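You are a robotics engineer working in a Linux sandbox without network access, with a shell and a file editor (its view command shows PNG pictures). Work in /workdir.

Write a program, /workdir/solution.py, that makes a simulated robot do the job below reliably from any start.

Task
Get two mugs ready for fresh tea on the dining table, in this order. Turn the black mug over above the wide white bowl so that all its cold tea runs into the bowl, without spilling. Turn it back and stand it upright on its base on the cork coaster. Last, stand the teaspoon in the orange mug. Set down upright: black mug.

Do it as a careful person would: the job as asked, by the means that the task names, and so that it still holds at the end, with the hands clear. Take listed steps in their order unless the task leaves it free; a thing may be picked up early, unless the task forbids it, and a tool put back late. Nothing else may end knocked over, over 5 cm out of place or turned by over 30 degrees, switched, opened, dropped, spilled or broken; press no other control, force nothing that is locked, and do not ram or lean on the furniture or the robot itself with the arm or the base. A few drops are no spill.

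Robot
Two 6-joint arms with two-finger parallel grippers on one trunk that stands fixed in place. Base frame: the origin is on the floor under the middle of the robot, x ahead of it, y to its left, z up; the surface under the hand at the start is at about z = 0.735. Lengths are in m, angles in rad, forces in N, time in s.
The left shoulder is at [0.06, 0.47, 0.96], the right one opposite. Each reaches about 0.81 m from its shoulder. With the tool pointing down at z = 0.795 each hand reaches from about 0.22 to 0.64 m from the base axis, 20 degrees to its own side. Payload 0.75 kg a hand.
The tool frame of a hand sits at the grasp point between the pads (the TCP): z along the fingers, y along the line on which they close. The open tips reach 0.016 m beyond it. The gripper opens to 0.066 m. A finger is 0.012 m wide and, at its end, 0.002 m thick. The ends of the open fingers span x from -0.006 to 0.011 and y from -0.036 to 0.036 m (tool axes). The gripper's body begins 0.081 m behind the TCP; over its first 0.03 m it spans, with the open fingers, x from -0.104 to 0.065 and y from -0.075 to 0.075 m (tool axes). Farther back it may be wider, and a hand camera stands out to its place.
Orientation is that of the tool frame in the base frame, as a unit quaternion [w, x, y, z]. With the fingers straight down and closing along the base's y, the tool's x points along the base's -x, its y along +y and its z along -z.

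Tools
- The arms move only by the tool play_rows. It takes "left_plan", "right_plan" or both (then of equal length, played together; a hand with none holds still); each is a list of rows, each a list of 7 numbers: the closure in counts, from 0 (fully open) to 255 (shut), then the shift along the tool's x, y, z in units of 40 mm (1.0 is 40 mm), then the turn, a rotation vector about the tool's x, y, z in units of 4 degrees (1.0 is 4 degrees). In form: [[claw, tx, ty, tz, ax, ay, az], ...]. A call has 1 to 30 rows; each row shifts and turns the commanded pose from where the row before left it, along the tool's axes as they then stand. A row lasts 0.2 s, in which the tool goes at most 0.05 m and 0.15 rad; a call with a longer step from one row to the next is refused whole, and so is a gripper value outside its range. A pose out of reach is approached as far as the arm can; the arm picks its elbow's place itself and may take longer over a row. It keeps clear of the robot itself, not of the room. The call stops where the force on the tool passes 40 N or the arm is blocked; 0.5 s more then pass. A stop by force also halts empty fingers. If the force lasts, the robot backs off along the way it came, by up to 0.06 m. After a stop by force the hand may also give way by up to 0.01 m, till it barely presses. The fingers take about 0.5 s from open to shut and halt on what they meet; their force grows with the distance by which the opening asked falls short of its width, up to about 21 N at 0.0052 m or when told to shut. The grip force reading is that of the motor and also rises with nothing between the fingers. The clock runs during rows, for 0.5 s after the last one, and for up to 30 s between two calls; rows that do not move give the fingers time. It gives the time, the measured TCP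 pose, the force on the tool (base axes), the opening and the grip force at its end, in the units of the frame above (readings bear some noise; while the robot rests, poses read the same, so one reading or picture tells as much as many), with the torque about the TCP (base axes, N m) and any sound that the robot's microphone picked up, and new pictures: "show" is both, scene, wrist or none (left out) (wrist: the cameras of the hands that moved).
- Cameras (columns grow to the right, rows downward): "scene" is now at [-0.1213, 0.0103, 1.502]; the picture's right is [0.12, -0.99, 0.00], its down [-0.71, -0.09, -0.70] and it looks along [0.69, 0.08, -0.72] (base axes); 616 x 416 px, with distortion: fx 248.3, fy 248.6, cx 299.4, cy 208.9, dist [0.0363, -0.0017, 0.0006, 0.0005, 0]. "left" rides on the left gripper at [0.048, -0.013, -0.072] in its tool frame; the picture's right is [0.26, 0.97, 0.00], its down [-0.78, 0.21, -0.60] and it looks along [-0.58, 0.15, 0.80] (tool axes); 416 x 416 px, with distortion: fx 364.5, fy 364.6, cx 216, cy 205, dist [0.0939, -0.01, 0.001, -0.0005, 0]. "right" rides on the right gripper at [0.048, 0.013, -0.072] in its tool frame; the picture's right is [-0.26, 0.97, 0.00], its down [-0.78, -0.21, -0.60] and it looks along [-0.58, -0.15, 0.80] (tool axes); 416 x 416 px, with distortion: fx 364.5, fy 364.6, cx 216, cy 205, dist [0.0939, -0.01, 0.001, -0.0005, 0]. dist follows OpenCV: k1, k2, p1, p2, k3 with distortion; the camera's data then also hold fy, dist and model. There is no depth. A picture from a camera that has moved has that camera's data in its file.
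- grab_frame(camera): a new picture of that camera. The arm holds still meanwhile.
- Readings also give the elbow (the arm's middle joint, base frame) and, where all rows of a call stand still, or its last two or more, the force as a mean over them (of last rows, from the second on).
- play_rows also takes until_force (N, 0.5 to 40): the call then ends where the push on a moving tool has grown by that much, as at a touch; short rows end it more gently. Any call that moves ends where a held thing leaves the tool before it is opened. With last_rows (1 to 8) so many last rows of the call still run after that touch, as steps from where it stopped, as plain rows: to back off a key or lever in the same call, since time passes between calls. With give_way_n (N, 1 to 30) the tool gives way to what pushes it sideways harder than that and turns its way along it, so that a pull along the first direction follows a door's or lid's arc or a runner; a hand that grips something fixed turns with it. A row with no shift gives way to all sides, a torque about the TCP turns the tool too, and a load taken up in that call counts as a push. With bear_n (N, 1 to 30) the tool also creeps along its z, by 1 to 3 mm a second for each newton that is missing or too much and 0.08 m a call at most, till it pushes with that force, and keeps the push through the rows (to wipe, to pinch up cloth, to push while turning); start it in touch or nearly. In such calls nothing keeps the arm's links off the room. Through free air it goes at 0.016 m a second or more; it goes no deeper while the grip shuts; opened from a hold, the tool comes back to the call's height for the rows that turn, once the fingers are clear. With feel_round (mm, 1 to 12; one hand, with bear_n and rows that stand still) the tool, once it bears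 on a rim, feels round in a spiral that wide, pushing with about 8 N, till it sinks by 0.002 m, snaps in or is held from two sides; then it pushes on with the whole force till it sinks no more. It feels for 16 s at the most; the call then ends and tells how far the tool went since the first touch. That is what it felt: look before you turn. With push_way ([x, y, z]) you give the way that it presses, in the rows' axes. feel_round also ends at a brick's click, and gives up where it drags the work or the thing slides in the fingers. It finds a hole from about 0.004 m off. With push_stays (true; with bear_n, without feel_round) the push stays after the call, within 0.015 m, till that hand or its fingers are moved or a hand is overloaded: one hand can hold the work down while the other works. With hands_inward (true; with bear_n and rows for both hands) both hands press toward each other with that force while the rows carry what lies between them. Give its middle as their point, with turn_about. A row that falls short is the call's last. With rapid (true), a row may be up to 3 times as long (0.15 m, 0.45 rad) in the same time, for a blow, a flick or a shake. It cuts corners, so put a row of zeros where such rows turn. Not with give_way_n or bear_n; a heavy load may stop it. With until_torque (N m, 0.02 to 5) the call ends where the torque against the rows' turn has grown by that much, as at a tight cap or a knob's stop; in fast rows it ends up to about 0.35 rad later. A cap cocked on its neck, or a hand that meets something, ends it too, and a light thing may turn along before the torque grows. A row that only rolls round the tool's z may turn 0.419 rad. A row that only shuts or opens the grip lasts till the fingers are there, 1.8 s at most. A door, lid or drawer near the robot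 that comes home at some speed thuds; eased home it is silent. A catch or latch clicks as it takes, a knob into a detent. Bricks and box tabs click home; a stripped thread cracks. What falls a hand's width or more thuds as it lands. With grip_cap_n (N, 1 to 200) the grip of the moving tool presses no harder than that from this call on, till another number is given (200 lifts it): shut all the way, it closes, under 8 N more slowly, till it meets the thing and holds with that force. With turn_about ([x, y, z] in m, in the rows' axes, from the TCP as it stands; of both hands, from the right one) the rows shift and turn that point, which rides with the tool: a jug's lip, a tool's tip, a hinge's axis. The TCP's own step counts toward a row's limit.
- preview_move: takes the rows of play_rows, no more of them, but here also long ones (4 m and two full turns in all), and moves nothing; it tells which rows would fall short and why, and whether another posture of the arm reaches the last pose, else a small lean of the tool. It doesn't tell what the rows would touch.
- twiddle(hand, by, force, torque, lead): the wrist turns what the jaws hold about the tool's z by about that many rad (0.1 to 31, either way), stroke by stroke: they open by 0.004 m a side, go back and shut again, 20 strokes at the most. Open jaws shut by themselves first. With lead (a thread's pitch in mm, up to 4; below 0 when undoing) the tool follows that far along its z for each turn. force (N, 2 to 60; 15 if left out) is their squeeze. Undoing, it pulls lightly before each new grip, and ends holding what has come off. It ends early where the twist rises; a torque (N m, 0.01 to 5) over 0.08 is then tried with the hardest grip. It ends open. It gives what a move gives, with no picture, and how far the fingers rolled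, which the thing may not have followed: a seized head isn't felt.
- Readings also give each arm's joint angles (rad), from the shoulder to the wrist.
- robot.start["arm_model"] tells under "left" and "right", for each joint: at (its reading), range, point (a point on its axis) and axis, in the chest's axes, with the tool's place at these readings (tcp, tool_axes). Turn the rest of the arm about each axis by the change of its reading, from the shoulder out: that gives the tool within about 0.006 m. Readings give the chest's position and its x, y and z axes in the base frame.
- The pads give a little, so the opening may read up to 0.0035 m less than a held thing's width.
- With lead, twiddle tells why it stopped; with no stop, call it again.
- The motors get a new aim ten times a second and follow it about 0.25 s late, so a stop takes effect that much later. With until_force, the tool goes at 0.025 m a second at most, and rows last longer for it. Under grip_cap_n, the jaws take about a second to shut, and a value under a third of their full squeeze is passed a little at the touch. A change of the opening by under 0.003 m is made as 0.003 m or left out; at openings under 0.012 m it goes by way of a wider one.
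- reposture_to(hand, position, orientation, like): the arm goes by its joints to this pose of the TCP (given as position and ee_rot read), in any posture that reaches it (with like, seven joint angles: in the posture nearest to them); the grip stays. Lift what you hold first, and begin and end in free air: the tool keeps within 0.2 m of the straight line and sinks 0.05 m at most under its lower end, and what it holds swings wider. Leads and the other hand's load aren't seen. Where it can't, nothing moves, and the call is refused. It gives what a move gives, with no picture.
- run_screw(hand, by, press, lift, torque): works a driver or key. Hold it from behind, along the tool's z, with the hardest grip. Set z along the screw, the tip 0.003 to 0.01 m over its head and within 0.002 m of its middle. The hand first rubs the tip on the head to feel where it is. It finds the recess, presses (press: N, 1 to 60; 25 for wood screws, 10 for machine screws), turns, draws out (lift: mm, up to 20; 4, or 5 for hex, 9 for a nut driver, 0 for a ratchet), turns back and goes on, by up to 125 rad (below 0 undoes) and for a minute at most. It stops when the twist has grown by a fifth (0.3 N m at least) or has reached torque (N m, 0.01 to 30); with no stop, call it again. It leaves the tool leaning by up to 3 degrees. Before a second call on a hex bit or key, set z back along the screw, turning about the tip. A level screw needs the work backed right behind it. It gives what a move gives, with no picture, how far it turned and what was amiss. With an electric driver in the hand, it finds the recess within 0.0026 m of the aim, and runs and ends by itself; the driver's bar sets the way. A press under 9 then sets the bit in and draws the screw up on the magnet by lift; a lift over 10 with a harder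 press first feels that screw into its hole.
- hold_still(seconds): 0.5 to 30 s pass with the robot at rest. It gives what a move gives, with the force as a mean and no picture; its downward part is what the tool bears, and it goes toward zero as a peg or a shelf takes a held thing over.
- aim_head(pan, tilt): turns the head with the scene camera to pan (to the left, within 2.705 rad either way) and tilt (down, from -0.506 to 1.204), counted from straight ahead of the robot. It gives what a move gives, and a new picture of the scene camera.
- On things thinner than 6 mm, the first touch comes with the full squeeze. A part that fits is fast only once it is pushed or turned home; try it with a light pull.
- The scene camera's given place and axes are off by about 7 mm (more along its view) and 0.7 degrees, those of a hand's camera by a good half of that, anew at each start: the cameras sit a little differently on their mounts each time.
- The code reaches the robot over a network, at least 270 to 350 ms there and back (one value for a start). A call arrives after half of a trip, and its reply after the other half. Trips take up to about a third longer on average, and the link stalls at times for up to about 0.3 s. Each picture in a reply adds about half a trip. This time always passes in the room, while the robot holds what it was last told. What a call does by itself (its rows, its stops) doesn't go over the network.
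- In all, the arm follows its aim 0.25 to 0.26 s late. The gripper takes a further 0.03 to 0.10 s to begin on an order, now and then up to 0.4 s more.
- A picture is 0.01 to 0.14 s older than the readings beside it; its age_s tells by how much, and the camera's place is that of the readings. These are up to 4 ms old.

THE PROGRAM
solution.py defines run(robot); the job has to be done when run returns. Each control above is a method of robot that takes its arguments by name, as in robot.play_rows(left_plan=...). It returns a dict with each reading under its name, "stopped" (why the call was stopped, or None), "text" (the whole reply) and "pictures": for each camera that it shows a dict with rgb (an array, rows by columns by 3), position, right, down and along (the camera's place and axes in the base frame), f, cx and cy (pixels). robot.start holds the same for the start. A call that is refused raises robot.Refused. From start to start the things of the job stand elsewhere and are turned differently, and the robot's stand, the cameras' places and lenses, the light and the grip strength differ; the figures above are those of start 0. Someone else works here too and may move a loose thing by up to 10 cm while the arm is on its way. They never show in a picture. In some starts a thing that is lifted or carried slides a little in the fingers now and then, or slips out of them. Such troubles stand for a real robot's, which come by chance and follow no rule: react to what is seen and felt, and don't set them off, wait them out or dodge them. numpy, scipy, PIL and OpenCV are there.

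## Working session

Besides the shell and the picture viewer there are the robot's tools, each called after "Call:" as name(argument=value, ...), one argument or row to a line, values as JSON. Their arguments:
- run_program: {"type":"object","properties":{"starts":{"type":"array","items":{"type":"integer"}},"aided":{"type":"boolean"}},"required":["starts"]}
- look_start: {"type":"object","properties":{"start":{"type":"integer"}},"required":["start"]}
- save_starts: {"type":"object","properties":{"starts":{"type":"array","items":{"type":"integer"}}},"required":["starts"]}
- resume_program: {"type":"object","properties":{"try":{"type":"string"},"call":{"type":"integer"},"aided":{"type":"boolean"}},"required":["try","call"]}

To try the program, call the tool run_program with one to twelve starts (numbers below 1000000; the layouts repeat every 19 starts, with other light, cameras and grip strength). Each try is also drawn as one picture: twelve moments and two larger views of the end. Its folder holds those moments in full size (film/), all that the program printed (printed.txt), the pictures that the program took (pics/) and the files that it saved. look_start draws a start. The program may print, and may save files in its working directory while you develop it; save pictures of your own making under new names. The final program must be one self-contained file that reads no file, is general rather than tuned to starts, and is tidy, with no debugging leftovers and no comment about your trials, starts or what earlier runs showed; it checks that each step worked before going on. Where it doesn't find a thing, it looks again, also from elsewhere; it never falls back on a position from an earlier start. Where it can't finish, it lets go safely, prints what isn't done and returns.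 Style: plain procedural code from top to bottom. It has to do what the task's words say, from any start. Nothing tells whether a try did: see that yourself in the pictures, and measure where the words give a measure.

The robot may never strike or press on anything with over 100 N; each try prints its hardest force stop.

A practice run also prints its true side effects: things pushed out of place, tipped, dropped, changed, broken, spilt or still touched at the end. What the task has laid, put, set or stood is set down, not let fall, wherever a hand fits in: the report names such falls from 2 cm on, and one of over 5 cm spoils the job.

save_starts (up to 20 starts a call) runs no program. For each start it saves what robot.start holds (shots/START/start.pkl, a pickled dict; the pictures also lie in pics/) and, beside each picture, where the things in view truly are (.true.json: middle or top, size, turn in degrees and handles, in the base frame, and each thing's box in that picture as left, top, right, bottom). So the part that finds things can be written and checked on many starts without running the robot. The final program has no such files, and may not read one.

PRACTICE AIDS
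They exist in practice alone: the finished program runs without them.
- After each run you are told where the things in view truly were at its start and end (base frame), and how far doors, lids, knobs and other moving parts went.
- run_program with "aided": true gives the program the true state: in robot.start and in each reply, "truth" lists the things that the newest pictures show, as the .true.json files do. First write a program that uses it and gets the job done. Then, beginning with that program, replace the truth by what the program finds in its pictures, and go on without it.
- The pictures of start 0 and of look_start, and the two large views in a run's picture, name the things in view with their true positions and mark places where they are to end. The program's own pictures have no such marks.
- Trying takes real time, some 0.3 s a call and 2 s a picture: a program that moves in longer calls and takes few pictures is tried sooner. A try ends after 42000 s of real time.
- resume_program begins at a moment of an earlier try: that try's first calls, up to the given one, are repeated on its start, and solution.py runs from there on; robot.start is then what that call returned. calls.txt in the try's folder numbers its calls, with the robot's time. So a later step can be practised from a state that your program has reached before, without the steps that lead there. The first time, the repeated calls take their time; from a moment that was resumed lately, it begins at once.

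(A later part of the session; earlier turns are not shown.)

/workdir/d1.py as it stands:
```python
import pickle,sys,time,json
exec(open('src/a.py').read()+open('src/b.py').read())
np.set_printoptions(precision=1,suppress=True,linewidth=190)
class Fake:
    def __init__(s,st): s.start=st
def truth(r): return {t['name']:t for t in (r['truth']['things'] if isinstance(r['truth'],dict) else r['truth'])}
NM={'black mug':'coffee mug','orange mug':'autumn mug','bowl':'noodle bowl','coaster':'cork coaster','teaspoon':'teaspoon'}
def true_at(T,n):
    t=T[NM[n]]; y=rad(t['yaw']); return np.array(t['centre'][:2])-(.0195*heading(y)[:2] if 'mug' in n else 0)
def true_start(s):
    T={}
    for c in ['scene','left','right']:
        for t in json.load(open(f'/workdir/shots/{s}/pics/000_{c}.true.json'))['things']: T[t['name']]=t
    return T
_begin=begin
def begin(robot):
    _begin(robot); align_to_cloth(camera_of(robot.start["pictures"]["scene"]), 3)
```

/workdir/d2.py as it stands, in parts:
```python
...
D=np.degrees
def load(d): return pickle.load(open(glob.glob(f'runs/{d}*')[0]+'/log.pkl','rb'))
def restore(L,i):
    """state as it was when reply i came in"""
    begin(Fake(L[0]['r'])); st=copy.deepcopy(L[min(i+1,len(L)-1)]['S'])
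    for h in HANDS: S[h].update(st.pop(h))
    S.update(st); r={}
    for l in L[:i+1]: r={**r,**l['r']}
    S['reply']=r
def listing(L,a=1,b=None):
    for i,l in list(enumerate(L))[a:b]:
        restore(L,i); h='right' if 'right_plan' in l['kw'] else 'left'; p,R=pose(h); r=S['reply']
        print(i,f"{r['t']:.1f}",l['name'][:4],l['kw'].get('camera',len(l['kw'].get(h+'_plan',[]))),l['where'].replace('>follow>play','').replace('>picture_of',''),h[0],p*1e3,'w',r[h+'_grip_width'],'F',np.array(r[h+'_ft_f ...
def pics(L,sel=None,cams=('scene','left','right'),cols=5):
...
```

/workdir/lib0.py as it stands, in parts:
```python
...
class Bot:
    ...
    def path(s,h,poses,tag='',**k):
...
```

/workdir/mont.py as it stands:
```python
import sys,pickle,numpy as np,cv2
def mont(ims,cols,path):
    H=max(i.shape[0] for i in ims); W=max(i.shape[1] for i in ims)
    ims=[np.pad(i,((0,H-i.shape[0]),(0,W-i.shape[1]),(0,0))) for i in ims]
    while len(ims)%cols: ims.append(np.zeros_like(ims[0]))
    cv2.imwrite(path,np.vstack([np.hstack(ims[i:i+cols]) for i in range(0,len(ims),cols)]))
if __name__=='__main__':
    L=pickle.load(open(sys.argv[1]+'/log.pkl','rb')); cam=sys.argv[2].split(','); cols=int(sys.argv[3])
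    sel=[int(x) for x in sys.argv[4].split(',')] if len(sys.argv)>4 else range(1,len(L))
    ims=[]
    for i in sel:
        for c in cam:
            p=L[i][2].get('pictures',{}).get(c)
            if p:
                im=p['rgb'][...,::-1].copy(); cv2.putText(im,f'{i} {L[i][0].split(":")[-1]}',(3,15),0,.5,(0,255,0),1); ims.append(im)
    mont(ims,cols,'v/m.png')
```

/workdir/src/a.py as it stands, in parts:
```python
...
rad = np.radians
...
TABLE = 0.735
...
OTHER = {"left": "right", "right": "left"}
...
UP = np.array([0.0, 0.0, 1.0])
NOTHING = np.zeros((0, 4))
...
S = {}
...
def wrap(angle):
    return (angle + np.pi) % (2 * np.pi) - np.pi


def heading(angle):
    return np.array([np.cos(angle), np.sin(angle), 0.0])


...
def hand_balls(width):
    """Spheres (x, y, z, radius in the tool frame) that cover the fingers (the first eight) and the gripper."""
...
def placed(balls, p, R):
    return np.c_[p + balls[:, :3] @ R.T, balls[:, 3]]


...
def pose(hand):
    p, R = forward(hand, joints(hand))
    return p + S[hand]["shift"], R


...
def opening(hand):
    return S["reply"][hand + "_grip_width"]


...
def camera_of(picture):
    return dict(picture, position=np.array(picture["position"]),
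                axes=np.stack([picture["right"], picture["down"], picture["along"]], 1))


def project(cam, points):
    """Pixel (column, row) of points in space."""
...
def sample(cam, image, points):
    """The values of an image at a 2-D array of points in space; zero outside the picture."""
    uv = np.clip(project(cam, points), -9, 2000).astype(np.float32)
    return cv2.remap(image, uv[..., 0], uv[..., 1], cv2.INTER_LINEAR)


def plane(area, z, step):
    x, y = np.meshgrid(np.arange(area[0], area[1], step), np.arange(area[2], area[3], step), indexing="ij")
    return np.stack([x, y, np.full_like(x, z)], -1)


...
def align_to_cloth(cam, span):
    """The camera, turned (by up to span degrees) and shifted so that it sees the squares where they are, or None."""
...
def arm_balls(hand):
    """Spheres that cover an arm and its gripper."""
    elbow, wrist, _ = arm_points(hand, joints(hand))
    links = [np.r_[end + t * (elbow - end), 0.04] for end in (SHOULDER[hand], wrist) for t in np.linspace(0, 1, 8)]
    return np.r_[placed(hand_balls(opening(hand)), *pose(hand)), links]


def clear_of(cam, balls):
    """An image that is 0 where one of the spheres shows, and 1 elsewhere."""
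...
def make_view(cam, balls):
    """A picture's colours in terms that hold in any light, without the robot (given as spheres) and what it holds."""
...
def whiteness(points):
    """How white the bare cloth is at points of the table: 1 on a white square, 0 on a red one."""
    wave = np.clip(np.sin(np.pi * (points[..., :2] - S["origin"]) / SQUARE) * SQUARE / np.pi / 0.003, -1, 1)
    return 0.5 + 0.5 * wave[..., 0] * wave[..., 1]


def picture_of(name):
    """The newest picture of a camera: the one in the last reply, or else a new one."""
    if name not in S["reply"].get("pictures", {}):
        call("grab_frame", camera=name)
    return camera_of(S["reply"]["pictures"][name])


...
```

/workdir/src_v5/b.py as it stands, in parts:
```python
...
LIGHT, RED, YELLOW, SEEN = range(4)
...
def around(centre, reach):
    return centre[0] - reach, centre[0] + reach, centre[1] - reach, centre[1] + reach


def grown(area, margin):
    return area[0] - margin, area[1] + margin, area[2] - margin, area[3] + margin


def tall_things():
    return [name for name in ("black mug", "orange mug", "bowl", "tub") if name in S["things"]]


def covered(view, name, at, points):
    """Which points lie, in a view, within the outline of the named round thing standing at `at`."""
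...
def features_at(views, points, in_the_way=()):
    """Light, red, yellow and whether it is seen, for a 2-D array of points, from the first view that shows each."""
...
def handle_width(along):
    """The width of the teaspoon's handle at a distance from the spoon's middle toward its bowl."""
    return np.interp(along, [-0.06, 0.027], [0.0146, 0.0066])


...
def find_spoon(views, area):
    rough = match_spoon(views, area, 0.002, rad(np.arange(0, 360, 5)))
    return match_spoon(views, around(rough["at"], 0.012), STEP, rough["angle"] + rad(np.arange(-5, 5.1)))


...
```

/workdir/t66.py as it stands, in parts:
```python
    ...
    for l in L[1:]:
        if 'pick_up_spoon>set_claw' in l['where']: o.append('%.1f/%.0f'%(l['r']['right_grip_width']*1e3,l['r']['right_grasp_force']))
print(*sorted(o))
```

```bash
cd /workdir; cat > t72.py <<'E'
exec(open('d2.py').read())
for d in sorted(glob.glob('runs/'+sys.argv[1]+'*')):
    L=load(d[5:]); print(d)
    for i,l in enumerate(L):
        if i and l['where'].endswith('pick_up_spoon>set_claw>play'):
            j=i+1
            while j<len(L) and 'release' not in L[j]['where'] and 'recover' not in L[j]['where']: j+=1
            g=L[min(i+1,len(L)-1)]['S'].get('spoon',{}).get('grip',(0,0,0)); restore(L,i); z=pose('right')[0][2]
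            ws=[L[k]['r'].get('right_grip_width') for k in range(i,j)]; ws=[w for w in ws if w is not None]
            e=L[j-1]; restore(L,j-1)
            print('   ',i,'grip %.0f %.0f %.0f'%(g[0]*1e3,D(g[1]),D(g[2])),'z%.0f'%(z*1e3),'F%.0f'%l['r']['right_grasp_force'],'w',np.array(ws[:2]+ws[-2:])*1e3,'' if j<len(L) and 'release' in L[j]['where'] else 'TROUBLE '+e['where'].replace('>follow>play','')[-40:]+' z%.0f'%(pose('right')[0][2]*1e3))
E
python t72.py 023
```

```text
runs/023_start3000
    21 grip -30 -5 0 z752 F26 w [11.8 11.8 11.8  0. ] TROUBLE n>_cycle>lay_spoon_down>rise>go_straight z871
    48 grip -30 -5 0 z753 F20 w [0. 0.] TROUBLE _run>_cycle>pick_up_spoon>set_claw>play z753
    73 grip -53 5 0 z751 F26 w [14.1 13.9 13.  13. ] 
    105 grip -53 5 0 z751 F26 w [14.1 14.1 14.1  0. ] TROUBLE n>_cycle>lay_spoon_down>rise>go_straight z871
    132 grip 12 -5 0 z750 F26 w [8.3 8.3 8.3 0. ] TROUBLE n>_cycle>lay_spoon_down>rise>go_straight z920
    160 grip -53 -20 180 z753 F26 w [13.6 13.6 13.6 13.6] 
    195 grip -53 15 0 z752 F26 w [14.  0. 14.  0.] TROUBLE _run>_cycle>pick_up_spoon>go_straight z801
    220 grip -53 15 0 z753 F26 w [14.  14.  13.9 13.7] 
    255 grip -53 15 0 z754 F26 w [13.3 13.3 13.2 13.2] 
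runs/023_start3001
    20 grip -53 15 180 z753 F34 w [13.6 13.6 13.6 13.6] 
    51 grip -53 15 180 z754 F33 w [13.6 13.6 13.6 13.6] 
    83 grip -53 15 180 z753 F33 w [14.1 14.1 14.1 14.1] 
    114 grip -53 25 0 z755 F33 w [14.1 14.1 14.1 14.1] 
    147 grip -53 35 0 z756 F33 w [13.9 13.9 13.9 13.9] 
    179 grip -53 15 180 z752 F32 w [13.6 13.6 13.6 13.6] 
    212 grip -53 15 0 z755 F32 w [13.9 13.9 13.9 13.9] 
    248 grip -53 15 180 z752 F33 w [14.1 14.1 14.1 14.1] 
    280 grip -53 15 180 z753 F33 w [13.6 13.6 13.6 13.6] 
runs/023_start3002
    21 grip -53 5 0 z751 F26 w [14.3 14.3 14.1 14.1] 
    54 grip -53 5 0 z751 F26 w [14.1 14.1 14.1 14.1] 
    88 grip -53 15 0 z753 F26 w [13.8 13.8 13.  12.9] 
    125 grip -53 15 180 z751 F26 w [14.1 13.9 13.8 13.8] 
    157 grip -53 15 0 z752 F26 w [14.1 14.1 13.7 13.7] 
    199 grip -53 35 0 z754 F26 w [13.9 13.9 13.3 13.3] 
    235 grip -53 15 180 z750 F26 w [13.9 13.9 13.7 13.7] 
    271 grip -53 15 0 z753 F25 w [14.3 14.3 13.7 13.7] 
    306 grip -53 15 0 z752 F26 w [14.3 14.3 13.9 13.9] 
runs/023_start3003
    20 grip -53 5 0 z753 F30 w [14. 14. 14. 14.] 
    52 grip -53 15 0 z755 F30 w [13.6 13.6 13.6 13.6] 
    89 grip -53 15 0 z753 F30 w [13.6 13.6 13.6 13.6] 
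    124 grip -53 15 0 z753 F30 w [14. 14. 14. 14.] 
    161 grip -53 5 0 z752 F30 w [13.6 13.6 13.6 13.6] 
    198 grip -53 15 0 z753 F30 w [14.3 14.3 14.3 14.3] 
    227 grip -53 25 0 z755 F30 w [14. 14. 14. 14.] 
    262 grip -53 25 0 z755 F30 w [14. 14. 14. 14.] 
    296 grip -53 15 0 z754 F30 w [14. 14. 14. 14.] 
runs/023_start3004
    21 grip -53 15 0 z752 F34 w [13.8 13.8 13.8  0. ] TROUBLE n>_cycle>lay_spoon_down>rise>go_straight z924
    47 grip 12 -5 0 z751 F33 w [8. 8. 8. 8.] 
    85 grip 12 5 0 z751 F33 w [8.3 8.3 8.3 8.3] 
    118 grip -53 15 0 z753 F33 w [13.8 13.8 13.8 13.8] 
    151 grip -53 15 0 z753 F33 w [14. 14. 14. 14.] 
    183 grip -53 15 0 z752 F33 w [13.8 13.8 13.8 13.8] 
    218 grip -53 5 0 z753 F33 w [14.3 14.3 14.3  0. ] TROUBLE n>_cycle>lay_spoon_down>rise>go_straight z881
    244 grip -30 5 0 z752 F33 w [12. 12. 12. 12.] 
    274 grip -53 15 0 z754 F33 w [13.8 13.8 13.8 13.8] 
runs/023_start3005
    21 grip -53 5 0 z752 F33 w [14.1 14.1 14.1 14.1] 
    55 grip -53 15 0 z753 F34 w [14.1 14.1 13.3 13.3] 
    86 grip -53 15 0 z753 F33 w [14.1 14.1 14.1  0. ] TROUBLE n>_cycle>lay_spoon_down>rise>go_straight z920
    112 grip -53 15 0 z753 F33 w [13.7 13.7 13.3 13.3] 
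    153 grip -30 -20 0 z750 F33 w [11.8 11.8 11.8 11.8] 
    187 grip 12 5 0 z751 F33 w [8.  8.  7.6 7.6] 
    222 grip -10 -5 0 z751 F33 w [9.5 9.5 9.1 9.1] 
    254 grip -30 -5 0 z751 F33 w [11.4 11.4 11.4 11.4] 
    288 grip -53 15 0 z753 F33 w [14.1 14.1 14.1 14.1] 
runs/023_start3006
    21 grip -53 5 0 z752 F33 w [13.7 13.7 13.5 13.5] 
    58 grip -53 15 0 z753 F33 w [13.7 13.7 13.7 13.7] 
    92 grip -53 15 0 z753 F34 w [13.3 13.3 13.2 13.2] 
    124 grip -53 15 0 z757 F33 w [13.3 13.3 13.3 13.3] 
    162 grip -53 15 180 z751 F33 w [13.7 13.7 13.7 13.7] 
    196 grip -53 15 0 z753 F33 w [13.9 13.9 13.9 13.9] 
    231 grip -53 15 180 z751 F33 w [13.8 13.8 13.8 13.8] 
    265 grip -53 15 0 z753 F33 w [13.7 13.7 13.7 13.7] 
    300 grip -53 15 0 z752 F33 w [13.3 13.3 13.3 13.3] 
runs/023_start3007
    22 grip -53 15 0 z754 F33 w [14.1 14.1 14.1 14.1] 
    68 grip -53 15 0 z753 F33 w [14.1 14.1 14.1 14.1] 
    100 grip -53 15 0 z754 F33 w [14.1 14.1 14.1 14.1] 
    138 grip -53 15 0 z754 F32 w [13.9 13.9 13.9 13.9] 
    169 grip -53 15 0 z754 F33 w [13.7 13.7 13.1 13.1] 
    202 grip -53 15 0 z753 F33 w [14.3 15.6 14.3 15.6] TROUBLE _run>_cycle>pick_up_spoon>go_straight z799
```

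```bash
cd /workdir; rm -rf views; cat > mkspoon.py <<'E'
# cases for the spoon finder: views (compressed) and the true place in the program's frame
exec(open('d2.py').read())
import os
os.makedirs('cases',exist_ok=True)
def pack(cam,balls):
    clear=clear_of(cam,balls); c={k:v for k,v in cam.items() if k!='rgb'}
    return dict(c,png=cv2.imencode('.png',cam['rgb'])[1],mask=cv2.imencode('.png',clear.astype(np.uint8))[1])
def view(c):
    if c=='scene':
        cam=picture_of('scene'); return pack(align_to_cloth(cam,3) or cam,np.r_[arm_balls('left'),arm_balls('right')])
    p,R=pose(c); arm=S[c]; cam=picture_of(c); cam=dict(cam,position=p+R@arm['mount'],axes=R@arm['camera']['axes'])
    cam=align_to_cloth(cam,3) or cam; R=cam['axes']@arm['camera']['axes'].T; p=cam['position']-R@arm['mount']
    return pack(cam,np.r_[placed(hand_balls(opening(c))[:8],p,R),arm_balls(OTHER[c])])
for d in sorted(sum([glob.glob('runs/'+a+'*') for a in sys.argv[1:]],[])):
    if not os.path.exists(d+'/log.pkl'): continue
    L=pickle.load(open(d+'/log.pkl','rb'))
    if not L[0]['r'].get('truth') or len(L)<10: continue
    k=next(i for i,l in enumerate(L) if i and 'teaspoon' in l['S'].get('things',{}))
    T={}
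    for l in L[:k]: T.update(truth(l['r']) if l['r'].get('truth') else {})
    st=L[k]['S']; off=np.median([(st['things'][n]['at'][:2]-true_at(T,n)) for n in NM if n!='teaspoon'],0); out=[]; T={}; prev=None; seen=[]
    for i,l in enumerate(L):
        T={**T,**(truth(l['r']) if l['r'].get('truth') else {})}
        if i<4 or not l['r'].get('pictures'): continue
        t=T['teaspoon']; w=l['where']; c=list(l['r']['pictures'])[0]
        if t['centre'][2]>.745 or t['tilt']>10 or c=='left': continue
        if not (i==4 or 'spoon' in w or '_cycle' in w): continue
        if len(l['S']['right']['load']): continue
        restore(L,i)
        if c=='right' and opening(c)<.0645: continue
        things={n:dict(at=np.r_[true_at(T,n)+off,TABLE]) for n in('black mug','orange mug','bowl')}
        if 'plastic tub' in T: things['tub']=dict(at=np.r_[np.array(T['plastic tub']['centre'][:2])+off,TABLE])
        case=dict(run=d[5:],i=i,origin=S['origin'],things=things,at=true_at(T,'teaspoon')+off,angle=rad(t['yaw']+90),z=pose('right')[0][2])
        v=view(c)
        if c=='right' and 'both_views' in w: prev=v; continue
        if c=='scene' and 'both_views' in w: case.update(kind='low' if case['z']<.84 else 'mid',views=[prev,v])
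        elif c=='scene': case.update(kind='scene',views=[v])
        elif 'pick_up_spoon>wrist_view' in w: continue
        else: case.update(kind='scan',views=[v])
        key=(case['kind'],*np.round(case['at'],2),*np.round(case['views'][0]['axes'][:,2],1))
        if seen.count(key)>=1: continue
        seen.append(key); out.append(case)
    pickle.dump(out,open(f'cases/{d[5:]}.pkl','wb')); print(d[5:],len(out),end='; ',flush=True)
E
(python mkspoon.py 023 022 020 019 > /tmp/m1.txt 2>&1 &) ; python mkspoon.py 014 015 016 017 018; sleep 20; cat /tmp/m1.txt; du -sh cases
```

```text
014_start11 3; 014_start2 3; 014_start5 10; 014_start7 3; 015_start0 3; 015_start1 3; 015_start3 4; 015_start4 3; 015_start5 6; 015_start6 7; 015_start8 3; 015_start9 3; 016_start10 9; 016_start12 1; 016_start13 8; 016_start14 3; 016_start15 4; 016_start16 1; 016_start17 3; 016_start18 3; 017_start0 5; 017_start12 3; 017_start16 3; 017_start2 3; 018_start13 3; 018_start17 6; 018_start5 3; 018_start6 5; 019_start10 3; 019_start7 3; 020_start4 1; 022_start2000 3; 022_start2001 3; 022_start2006 4; 022_start2009 9; 023_start3000 29; 023_start3001 33; 023_start3002 38; 023_start3003 40; 152M	cases
```

```bash
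cd /workdir; sleep 45; cat /tmp/m1.txt; cat > mk021.py <<'E'
exec(open('d2.py').read())
def cam_(d,n):
    j=json.load(open(f'runs/{d}/pics/{n}.json')); j['rgb']=cv2.imread(f'runs/{d}/pics/{n}.png')[...,::-1].copy(); return camera_of(j)
def pack(cam,balls):
    clear=clear_of(cam,balls); c={k:v for k,v in cam.items() if k!='rgb'}
    return dict(c,png=cv2.imencode('.png',cam['rgb'])[1],mask=cv2.imencode('.png',clear.astype(np.uint8))[1])
for s,ref,at,yaw,cs in [(2000,'022_start2000',(.441,-.317),166,[('scene',[148]),('mid',[152,153]),('low',[155,156]),('low',[177,178])]),
   (2001,'022_start2001',(.463,-.441),-42,[('low',[82,83]),('scene',[95]),('scene',[102]),('scan',[105]),('scan',[112])]),
   (2006,'022_start2006',(.399,-.383),7,[('scene',[108]),('scene',[115]),('scan',[118]),('mid',[124,125]),('low',[127,128]),('low',[158,159])])]:
    L=load(ref); restore(L,5); d=f'021_start{s}'; c0=pickle.load(open(f'cases/{ref}.pkl','rb'))[0]; T=truth(L[0]['r'])
    off=c0['things']['bowl']['at'][:2]-true_at(T,'bowl'); out=[]
    for kind,ii in cs:
        views=[]; balls=NOTHING
        for i in ii:
            n=[os.path.basename(f)[:-4] for f in glob.glob(f'runs/{d}/pics/{i:03d}_*.png')][0] if (os:=__import__('os')) else 0; cam=cam_(d,n)
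            if 'scene' in n: views.append(pack(align_to_cloth(cam,3),balls))
            else:
                cam=align_to_cloth(cam,8); arm=S['right']; R=cam['axes']@arm['camera']['axes'].T; p=cam['position']-R@L[-1]['S']['right']['mount']
                balls=placed(hand_balls(.066),p,R); views.append(pack(cam,balls[:8]))
        out.append(dict(run=d,i=ii[0],origin=c0['origin'],things={k:v for k,v in c0['things'].items() if k!='black mug'},at=np.array(at)+off,angle=rad(yaw+90),kind=kind,views=views))
    pickle.dump(out,open(f'cases/{d}.pkl','wb'))
E
python mk021.py; cat > cs.py <<'E'
exec(open('d2.py').read())
import multiprocessing as mp
cv2.setNumThreads(1)
C=sum([pickle.load(open(f,'rb')) for f in sorted(glob.glob('cases/*.pkl'))],[])
_clear_of=clear_of
def unpack(v):
    global clear_of
    cam=dict(v,rgb=cv2.imdecode(v['png'],1)); m=cv2.imdecode(v['mask'],0).astype(np.float32)
    clear_of=lambda c,b: m
    return make_view(cam,NOTHING)
def pose(hand): return np.zeros(3),np.eye(3)
def setup(c):
    S.update(origin=c['origin'],things=dict(c['things']),left=dict(load=NOTHING),right=dict(load=NOTHING))
    return [unpack(v) for v in c['views']]
E
cat > t73.py <<'E'
exec(open('cs.py').read())
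def ev(j):
    c=C[j]; views=setup(c); t=find_spoon(views,around(c['at'],.13) if c['kind'] in('low','mid') else (.22,.78,-.6,.2))
    return t['score'],np.linalg.norm(t['at'][:2]-c['at'])*1e3,abs(D(wrap(t['angle']-c['angle'])))
with mp.Pool(2) as pool: R=np.array(pool.map(ev,range(len(C))))
for k in('scene','scan','mid','low'):
    J=[j for j,c in enumerate(C) if c['kind']==k]; a=R[J]; ok=(a[:,1]<12)&(a[:,2]<15); th=.34*(.86 if k in('mid','low') else 1)
    print(k,len(J),'good',(ok&(a[:,0]>th)).sum(),'right but under threshold',(ok&(a[:,0]<=th)).sum(),'wrong accepted',(~ok&(a[:,0]>th)).sum(),'wrong rejected',(~ok&(a[:,0]<=th)).sum())
E
time python t73.py
```

```text
019_start10 3; 019_start7 3; 020_start4 1; 022_start2000 3; 022_start2001 3; 022_start2006 4; 022_start2009 9; 023_start3000 29; 023_start3001 33; 023_start3002 38; 023_start3003 40; 023_start3004 32; 023_start3005 35; 023_start3006 34; 023_start3007 23; scene 144 good 137 right but under threshold 7 wrong accepted 0 wrong rejected 0
scan 26 good 14 right but under threshold 3 wrong accepted 0 wrong rejected 9
mid 120 good 119 right but under threshold 0 wrong accepted 1 wrong rejected 0
low 114 good 89 right but under threshold 3 wrong accepted 9 wrong rejected 13Traceback (most recent call last):
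  File "/workdir/mk021.py", line 18, in <module>
    cam=align_to_cloth(cam,8); arm=S['right']; R=cam['axes']@arm['camera']['axes'].T; p=cam['position']-R@L[-1]['S']['right']['mount']
                                                 ~~~^^^^^^^^
TypeError: 'NoneType' object is not subscriptable

real	3m9.584s
user	6m6.612s
sys	0m4.279s
```

```bash
cd /workdir; cat > t74.py <<'E'
exec(open('cs.py').read())
def ev(j):
    c=C[j]; views=setup(c); t=find_spoon(views,around(c['at'],.13))
    return t
J=[j for j,c in enumerate(C) if c['kind']=='low']
with mp.Pool(2) as pool: R=pool.map(ev,J)
ims=[]
def draw(im,v,at,ang,col):
    a=np.r_[np.linspace(-.069,.027,8)]; w=handle_width(a)/2; t=np.linspace(0,2*np.pi,20)
    for al,ac in((np.r_[a,a[::-1]],np.r_[w,-w[::-1]]),(.048+.021*np.cos(t),.0145*np.sin(t))):
        P=np.r_[at[:2],TABLE+.006]+al[:,None]*heading(ang)+ac[:,None]*heading(ang+np.pi/2)
        cv2.polylines(im,[np.clip(project(v,P),-999,999).round().astype(np.int32)],True,col,1)
for j,t in zip(J,R):
    c=C[j]; e=np.linalg.norm(t['at'][:2]-c['at'])*1e3; ea=abs(D(wrap(t['angle']-c['angle'])))
    if e>12 or ea>15 or t['score']<.29:
        v=setup(c)[0]; im=v['rgb'][...,::-1].copy(); draw(im,v,c['at'],c['angle'],(0,255,0)); draw(im,v,t['at'],t['angle'],(255,255,0))
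        im=cv2.resize(im,(300,300),interpolation=cv2.INTER_AREA); cv2.putText(im,'%d %s %.2f c%d'%(j,c['run'][-4:],t['score'],v.get('corners',0)),(3,15),0,.5,(0,255,255),1); ims.append(im)
mont(ims,5,'v/m.png')
E
python t74.py
```

```text
(no output)
```

View /workdir/v/m.png

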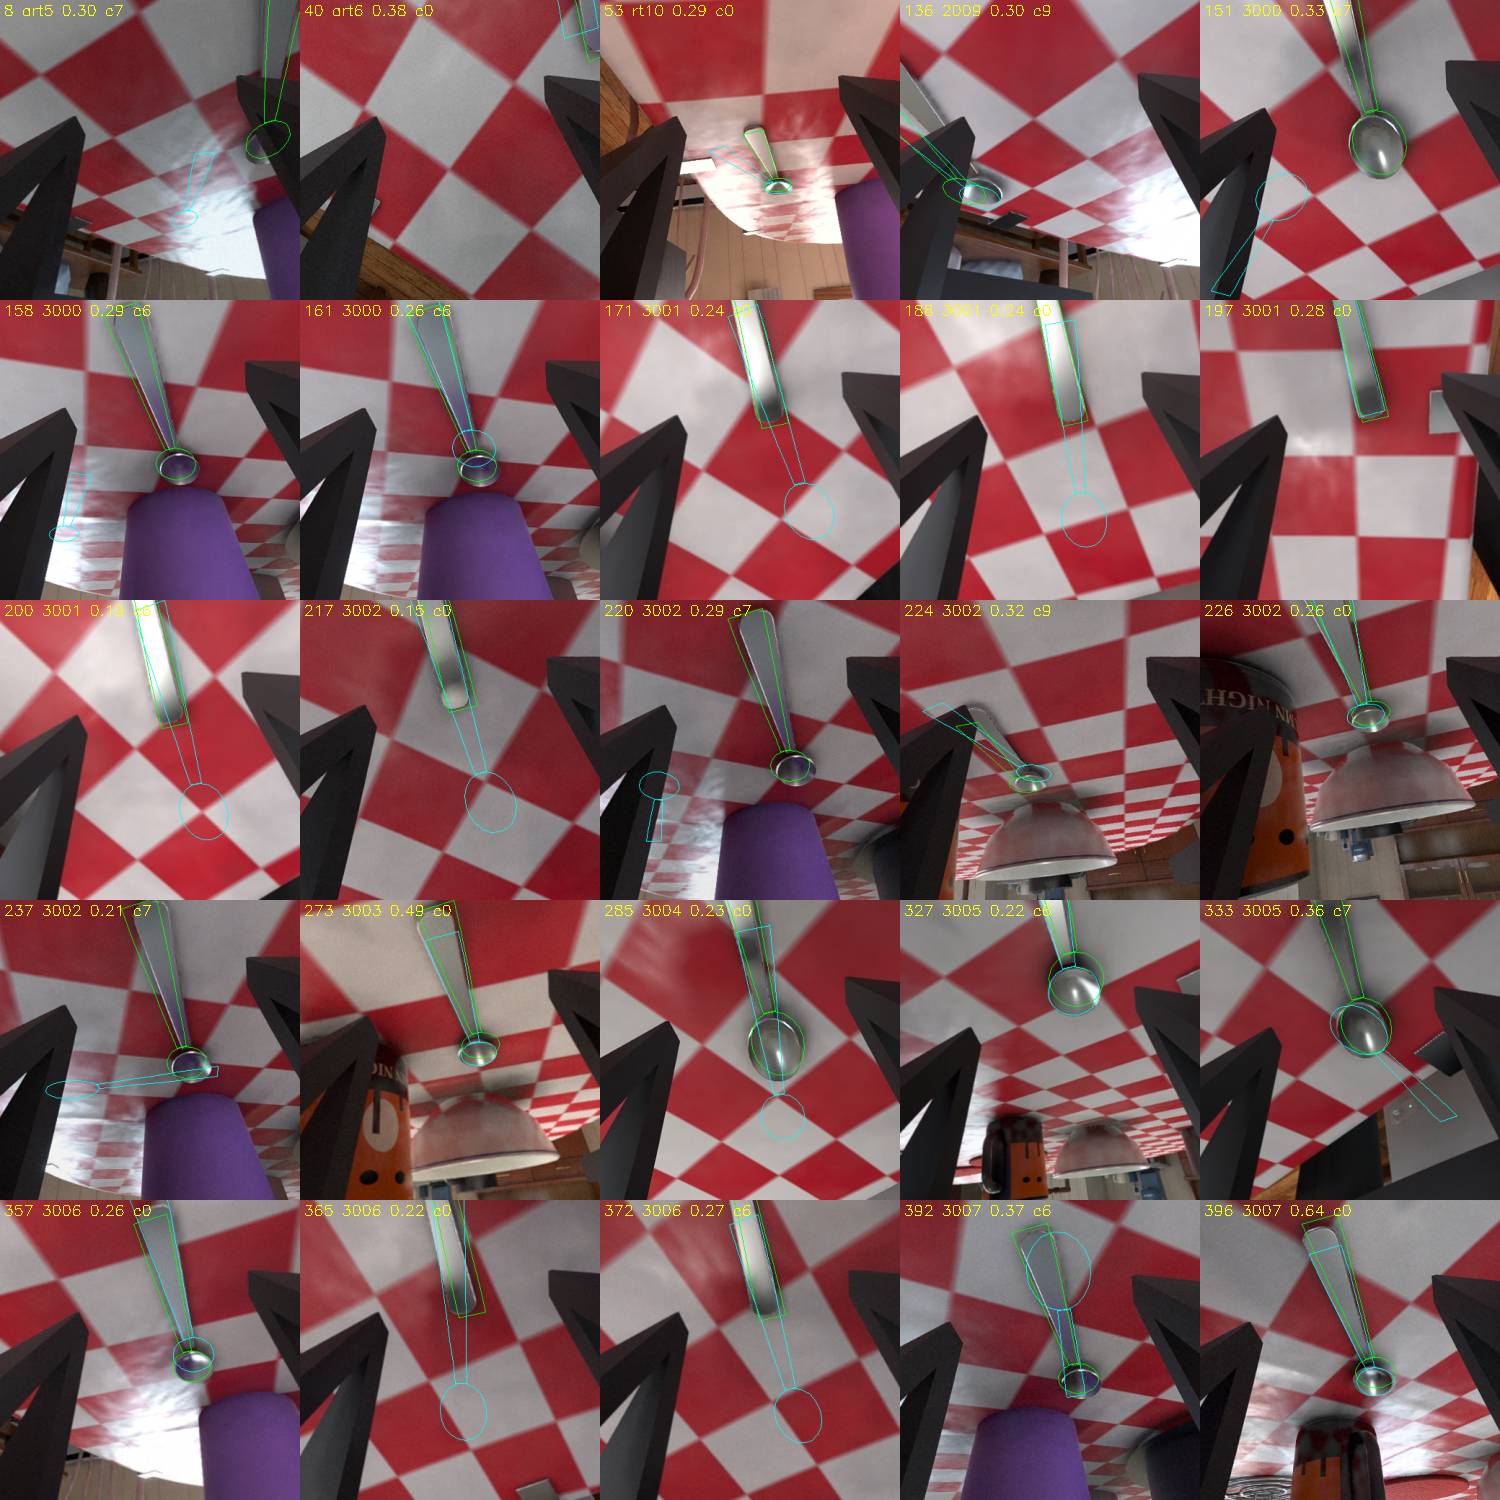

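```bash
cd /workdir; python - <<'E'
s=open('mk021.py').read()
s=s.replace("cam=align_to_cloth(cam,8); arm","""raw=cam
                if kind=='low' and s==2001:
                    r0=cam_(d,'079_right'); last=(r0,align_to_cloth(r0,8))
                if kind=='low': cam=dict(cam,position=cam['position']+last[1]['position']-last[0]['position'],axes=last[1]['axes']@last[0]['axes'].T@cam['axes'])
                cam=align_to_cloth(cam,3 if kind=='low' else 8) or cam; last=(raw,cam); arm""")
open('mk021.py','w').write(s)
E
python mk021.py; cat > sp2.py <<'E'
P=dict(sig=.015,tol=.002,sc=.25,lo=.25,wl=.5,el=2,er=.004,red=1.,hid=.5,side=.8,pw=.5,edge=0,it=2,base=.1)
def strangeness(view, points, step):
    values = features_at([view], points)
    seen = values[..., SEEN]
    for name in tall_things():
        seen = seen * (1 - covered(view, name, S["things"][name]["at"], points))
    seen = cv2.erode(seen, np.ones((2 * round(P['er'] / step) + 1,) * 2))
    rays = points - view["position"]; dist=np.linalg.norm(rays, axis=-1)
    white = whiteness(points - rays * (points[..., 2:] - TABLE) / rays[..., 2:]).astype(np.float32)
    look = values[..., :SEEN] * np.float32([P['wl'], 1, P.get('wy',1.5)])
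    k = np.ones((2 * round(P['tol'] / step) + 1,) * 2)
    least, most = cv2.erode(white, k), cv2.dilate(white, k)
    plain = seen
    for _ in range(P['it']):
        red_, white_ = [cv2.GaussianBlur(look * (w * plain)[..., None], (0, 0), P['sig'] / step) / (cv2.GaussianBlur(w * plain, (0, 0), P['sig'] / step)[..., None] + 1e-6) for w in (1 - most, least)]
        d = white_ - red_
        t = np.clip(((look - red_) * d).sum(-1) / ((d * d).sum(-1) + 1e-6), least, most)
        off = np.linalg.norm(look - red_ - t[..., None] * d, axis=-1)
        strange = np.clip(off / P['sc'] - P['lo'], 0, 1)
        plain = seen * (1.02 - strange)
    weight = seen * view["f"] / 250 / dist * (-rays[..., 2] / dist) ** P['el']
    return strange, np.clip((values[..., RED] - .25) / .25, 0, 1), weight.astype(np.float32), values
E
cat > t75.py <<'E'
exec(open('cs.py').read()+open('sp2.py').read())
P.update(eval(sys.argv[2]) if len(sys.argv)>2 else {})
J=eval(sys.argv[1]); ims=[]
for j in J:
    c=C[j]; views=setup(c); pts=plane(around(c['at'],.1),TABLE+.006,.001); v=views[0]
    s,r,w,val=strangeness(v,pts,.001); rgb=sample(v,v['rgb'],pts)[...,::-1].copy(); cv2.putText(rgb,f"{j} {c['kind']}",(3,12),0,.45,(0,255,0),1)
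    ims+=[np.hstack([rgb,(np.dstack([s,s,np.maximum(s,r*.4)])*(w>0)[...,None]*255+(w==0)[...,None]*[90,0,0]).astype(np.uint8)])[:200,:400]]
mont(ims,4,'v/m.png')
E
python - <<'E'
exec(open('cs.py').read())
print([(j,c['run'][-4:],c['kind']) for j,c in enumerate(C) if c['run'].startswith('021')])
E
```

```text
[(121, '2000', 'scene'), (122, '2000', 'mid'), (123, '2000', 'low'), (124, '2000', 'low'), (125, '2001', 'low'), (126, '2001', 'scene'), (127, '2001', 'scene'), (128, '2001', 'scan'), (129, '2001', 'scan'), (130, '2006', 'scene'), (131, '2006', 'scene'), (132, '2006', 'scan'), (133, '2006', 'mid'), (134, '2006', 'low'), (135, '2006', 'low')]
```

```bash
cd /workdir; python t75.py "[121,122,123,125,126,127,128,130,131,132,133,134,8,53,166,173,186,203,215,232,239,252,288,300,348,372,380,407,411,150,200,250]"
```

```text
(no output)
```

View /workdir/v/m.png

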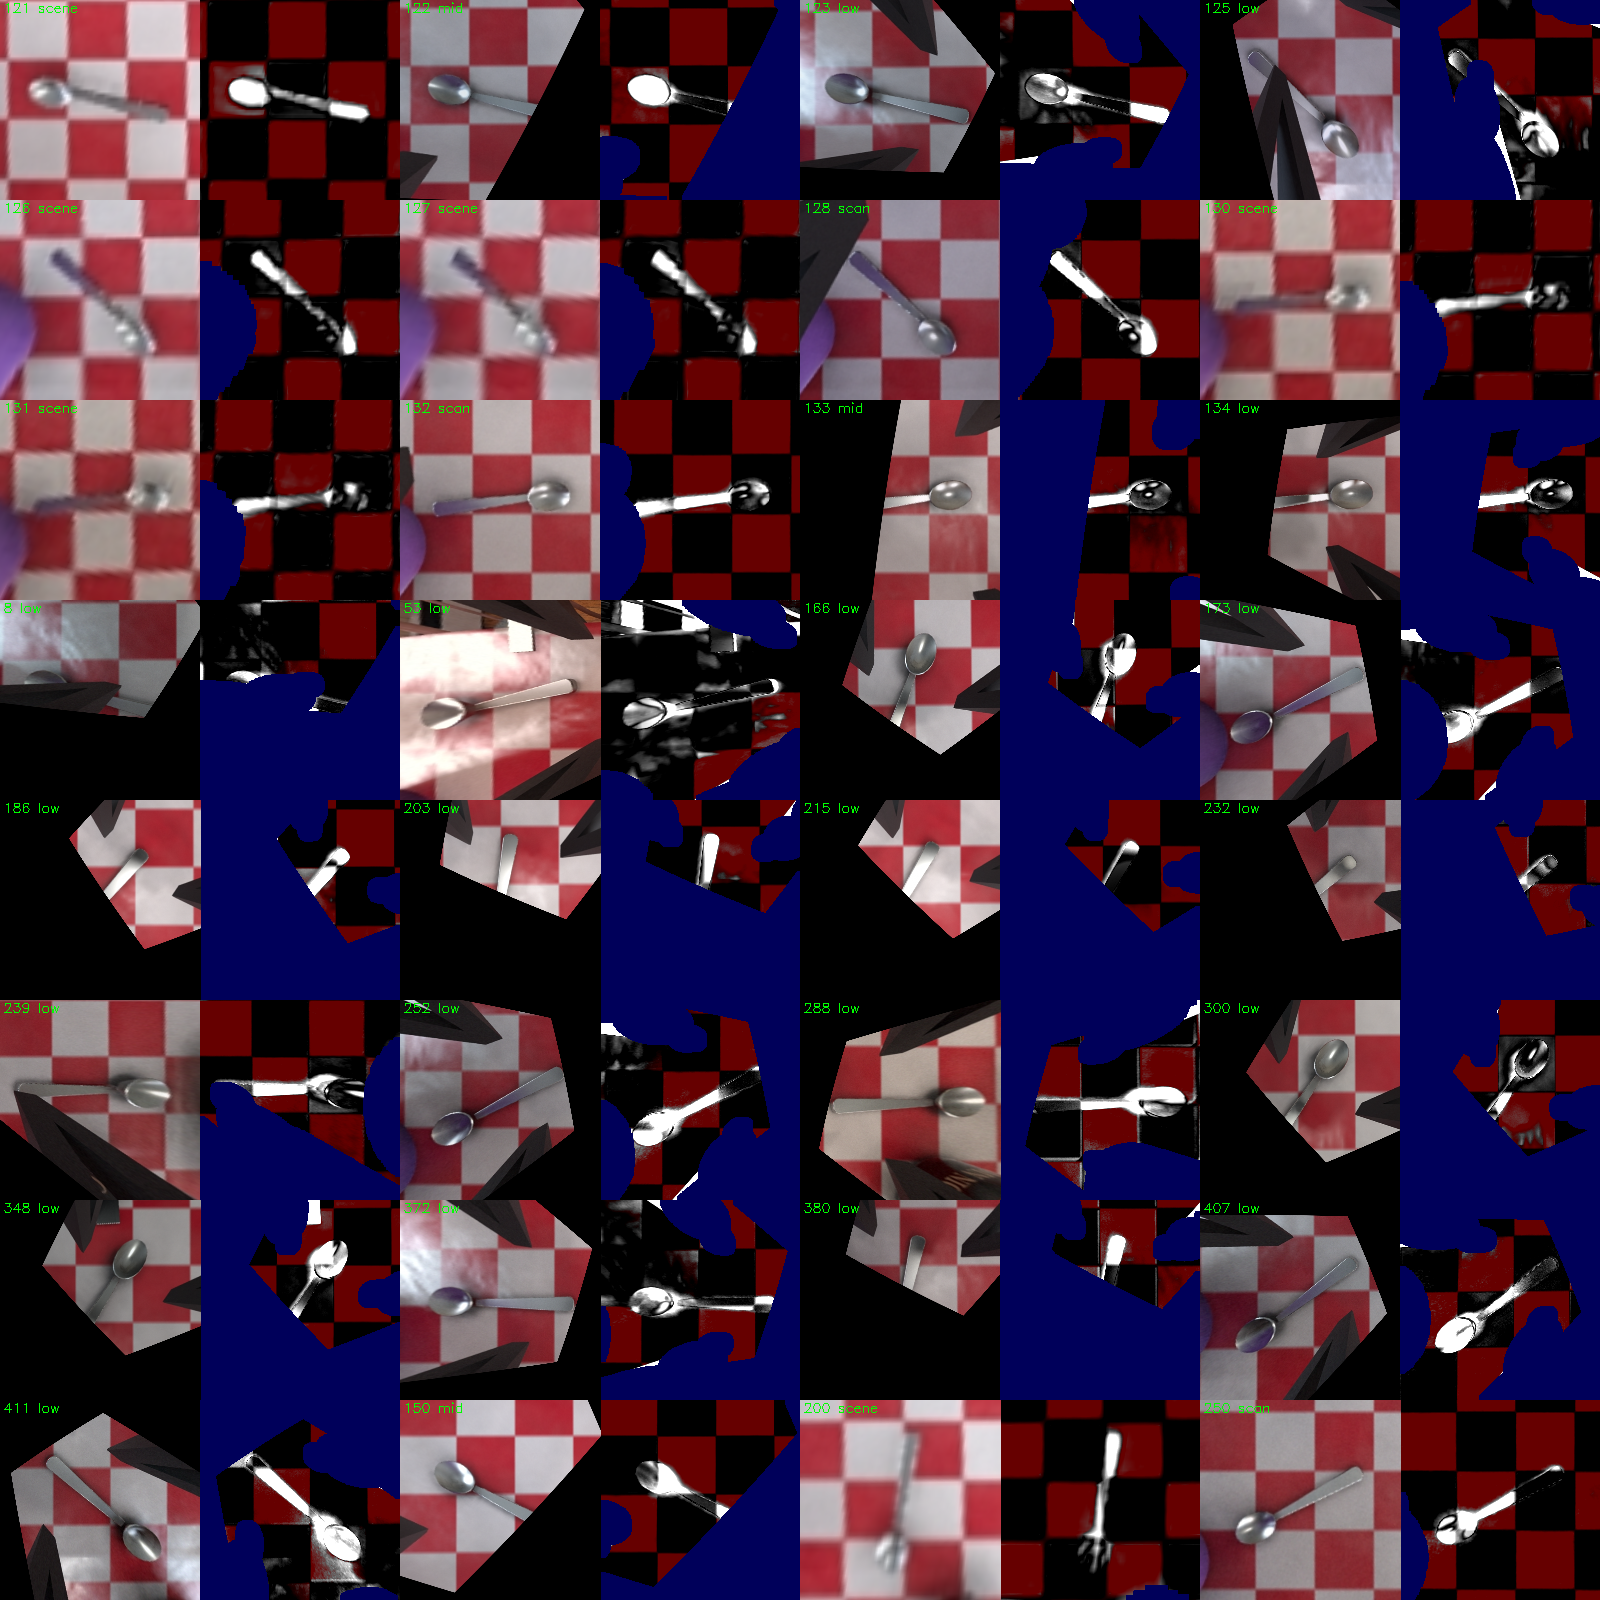

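```bash
cd /workdir; cat > sp2.py <<'E'
P=dict(sig=.015,tol=.002,sc=.25,lo=.25,wl=.9,wr=.15,wy=1.5,el=2,er=.004,nr=1.,nw=.2,hid=.6,side=.8,sw=1,it=2,gap=.005,bw=.6,h=.006,edge=0,near=.012)
def square(reach, step): return np.ones((2 * round(reach / step) + 1,) * 2)
def strangeness(view, points, step):
    values = features_at([view], points, tall_things())
    seen = cv2.erode(values[..., SEEN], square(P['er'], step))
    rays = points - view["position"]; dist=np.linalg.norm(rays, axis=-1)
    white = whiteness(points - rays * (points[..., 2:] - TABLE) / rays[..., 2:]).astype(np.float32)
    least, most = cv2.erode(white, square(P['tol'], step)), cv2.dilate(white, square(P['tol'], step))
    look = values[..., :SEEN]
    scale = np.dstack([P['wr'] + (P['wl'] - P['wr']) * least, np.ones_like(white), np.full_like(white, P['wy'])])
    plain = seen
    for _ in range(P['it']):
        red_, white_ = [cv2.GaussianBlur(look * (w * plain)[..., None], (0, 0), P['sig'] / step) / (cv2.GaussianBlur(w * plain, (0, 0), P['sig'] / step)[..., None] + 1e-6) for w in (1 - most, least)]
        d = (white_ - red_) * scale; e = (look - red_) * scale
        t = np.clip((e * d).sum(-1) / ((d * d).sum(-1) + 1e-6), least, most)
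        off = np.linalg.norm(e - t[..., None] * d, axis=-1)
        strange = np.clip(off / P['sc'] - P['lo'], 0, 1)
        plain = seen * (1.02 - strange)
    weight = seen * view["f"] / 250 / dist * (-rays[..., 2] / dist) ** P['el']
    return strange, np.clip((values[..., RED] - .2) / .25, 0, 1), weight.astype(np.float32), values
def spoon_shapes(angle, step):
    count = round(0.08 / step)
    x, y = np.mgrid[-count:count + 1, -count:count + 1] * step
    along, across = x * np.cos(angle) + y * np.sin(angle), y * np.cos(angle) - x * np.sin(angle)
    handle = np.maximum(abs(across) - handle_width(along) / 2, abs(along + 0.02) - 0.049)
    distance = np.minimum(handle, (np.hypot((along - 0.048) / 0.021, across / 0.0145) - 1) * 0.016)
    inside = np.clip(0.5 - distance / step, 0, 1) * np.where(along < 0.027, 1, P['bw'])
    band = np.clip(0.5 + (0.004 - abs(distance - P['gap'])) / step, 0, 1)
    return [(shape / shape.sum()).astype(np.float32) for shape in (inside, band * (across >= 0), band * (across <= 0))]
def spoon_scores(views, area, step, angles):
    margin = round(0.08 / step)
    table = plane(grown(area, margin * step), TABLE, step)
    points = table + UP * P['h']
    steel, foreign, total = 0, 0, 0.01
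    for view in views:
        s, red, weight, _ = strangeness(view, points, step)
        steel = steel + weight * (s * (1 - red) - P['nr'] * red - P['nw'] * (1 - s) * (1 - red))
        foreign, total = foreign + weight * s * (1 - P.get('sr',0) * red), total + weight
    hidden = (0.01 / total).astype(np.float32)
    steel, foreign = steel / total, foreign / total + P['hid'] * hidden * (1 - cv2.erode(hidden, square(P['near'], step)))
    out = []
    for angle in angles:
        inside, left, right = spoon_shapes(angle, step)
        left, right = cv2.filter2D(foreign, -1, left), cv2.filter2D(foreign, -1, right)
        out.append((cv2.filter2D(steel, -1, inside) - P['sw'] * (P['side'] * np.maximum(left, right) + (1 - P['side']) * np.minimum(left, right)))[margin:-margin, margin:-margin])
    return np.array(out), table[margin:-margin, margin:-margin]
E
cat > t76.py <<'E'
exec(open('cs.py').read()+open('sp2.py').read())
A=rad(np.arange(0,360,7.5))
def ev(j):
    c=C[j]; views=setup(c); out=[]
    for par in PARS:
        P.update({**P0,**par}); near=c['kind'] in('low','mid')
        sc,T=spoon_scores(views,around(c['at'],.11) if near else (.24,.7,-.6,.1),.002,c['angle']+A)
        d=T[...,:2]-c['at']; u=heading(c['angle'])[:2]; far=np.linalg.norm(d-np.clip(d@u,-.075,.075)[...,None]*u,axis=-1)>.06
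        sc=np.where(np.hypot(T[...,0]-.06,T[...,1]+.47)<.65,sc,-1); r=np.linalg.norm(d,axis=-1); da=abs(wrap(A))[:,None,None]
        true=np.where((r<.013)&(da<rad(12)),sc,-1); k=np.unravel_index(true.argmax(),true.shape); e=d[k[1:]]
        other=np.where(((r>.02)|(da>rad(20)))&~far,sc,-1).max(); f=np.where(far,sc,-1); kf=np.unravel_index(f.argmax(),f.shape)
        out.append((true.max(),f.max(),true.max()-other,e@u*1e3,(e[1]*u[0]-e[0]*u[1])*1e3,*T[kf[1:]][:2]))
    return out
P0=dict(P); PARS=eval(sys.argv[1]); hard=eval(open('hard.txt').read()) if len(sys.argv)>2 and 'h' in sys.argv[2] else range(len(C)); hard=list(hard)
with mp.Pool(2) as pool: RR=np.array(pool.map(ev,hard,4))
pickle.dump((hard,RR),open('rr.pkl','wb'))
for n,par in enumerate(PARS):
    print(par); R=RR[:,n]
    for k in('scene','scan','mid','low'):
        J=[i for i,j in enumerate(hard) if C[j]['kind']==k]; a=R[J]
        with np.printoptions(precision=2): print('  %-5s'%k,len(J),'true',np.percentile(a[:,0],[0,5,20,50]),'false',np.percentile(a[:,1],[50,95,100]),'margin',np.percentile(a[:,2],[0,5,20]),'along',np.percentile(a[:,3],[2,50,98]).round(),'across',np.percentile(abs(a[:,4]),[98]).round())
        if len(sys.argv)>2 and 'v' in sys.argv[2]:
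            print('      low',[(hard[i],round(float(R[i,0]),2)) for i in sorted(J,key=lambda i:R[i,0])[:8]]); print('      false',[(hard[i],*R[i,[1,5,6]].round(2).tolist()) for i in sorted(J,key=lambda i:-R[i,1])[:5]]); print('      margin',[(hard[i],round(float(R[i,2]),2)) for i in sorted(J,key=lambda i:R[i,2])[:8]])
E
time python t76.py "[{}]" v
```

```text
{}
  scene 149 true [-0.15  0.19  0.31  0.41] false [0.14 0.18 0.19] margin [-0.01  0.05  0.1 ] along [-2.  2.  7.] across [3.]
      low [(416, -0.15), (415, -0.14), (408, -0.07), (412, 0.0), (9, 0.08), (242, 0.1), (10, 0.13), (400, 0.19)]
      false [(237, 0.19, 0.61, -0.39), (224, 0.19, 0.61, -0.39), (229, 0.19, 0.61, -0.39), (289, 0.19, 0.66, -0.39), (221, 0.19, 0.61, -0.39)]
      margin [(416, -0.01), (415, -0.0), (127, 0.01), (408, 0.02), (271, 0.03), (272, 0.04), (126, 0.04), (290, 0.05)]
  scan  29 true [-0.11 -0.06  0.07  0.32] false [0.22 0.26 0.27] margin [-0.12 -0.08  0.02] along [-1.  2.  8.] across [8.]
      low [(254, -0.11), (273, -0.07), (286, -0.05), (278, -0.04), (401, 0.02), (316, 0.06), (268, 0.07), (243, 0.16)]
      false [(254, 0.27, 0.54, -0.45), (132, 0.26, 0.58, -0.5), (357, 0.25, 0.58, -0.46), (210, 0.25, 0.58, -0.46), (171, 0.25, 0.57, -0.45)]
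      margin [(254, -0.12), (286, -0.09), (401, -0.08), (273, -0.07), (278, -0.04), (316, 0.01), (129, 0.02), (268, 0.04)]
  mid   122 true [0.09 0.26 0.37 0.48] false [-0.09  0.04  0.08] margin [-0.01  0.08  0.15] along [-2.  3.  6.] across [3.]
      low [(244, 0.09), (214, 0.09), (240, 0.2), (282, 0.22), (195, 0.24), (417, 0.26), (379, 0.26), (386, 0.26)]
      false [(341, 0.08, 0.22, -0.31), (226, 0.05, 0.22, -0.14), (189, 0.05, 0.45, -0.39), (244, 0.05, 0.22, -0.51), (58, 0.04, 0.22, -0.37)]
      margin [(214, -0.01), (39, 0.01), (110, 0.04), (231, 0.04), (140, 0.05), (274, 0.05), (244, 0.08), (238, 0.08)]
  low   119 true [-0.11  0.07  0.21  0.39] false [-0.03  0.06  0.11] margin [-0.12  0.02  0.08] along [-2.  3. 11.] across [5.]
      low [(8, -0.11), (56, -0.03), (239, -0.01), (215, 0.04), (53, 0.05), (232, 0.07), (300, 0.07), (241, 0.08)]
      false [(119, 0.11, 0.45, -0.33), (212, 0.11, 0.22, -0.3), (18, 0.1, 0.45, -0.33), (344, 0.1, 0.38, -0.54), (355, 0.08, 0.41, -0.35)]
      margin [(8, -0.12), (241, -0.02), (239, -0.01), (141, 0.0), (300, 0.02), (199, 0.02), (125, 0.02), (56, 0.03)]
real	2m11.275s
user	4m16.226s
sys	0m2.879s
```

```bash
cd /workdir; python t75.py "[416,415,408,412,9,10,242,400,254,273,286,278,244,214,240,282,56,239,241,300,271,272,290,39]"; python - <<'E'
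exec(open('cs.py').read())
for j in [416,415,408,412,9,10,242,400]: print(j,C[j]['run'],C[j]['i'],C[j]['at']*1e3,C[j]['views'][0].get('corners'))
E
```

```text
416 023_start3007 186 [ 512.5 -180.9] 135
415 023_start3007 185 [ 512.5 -180.9] 134
408 023_start3007 115 [ 492.5 -313.9] 134
412 023_start3007 154 [ 486.5 -208.9] 136
9 014_start5 135 [ 512.  -302.9] 178
10 014_start5 141 [ 512.  -302.9] 184
242 023_start3002 215 [ 316.4 -502.5] 140
400 023_start3007 39 [ 447.5 -191.9] 135
```

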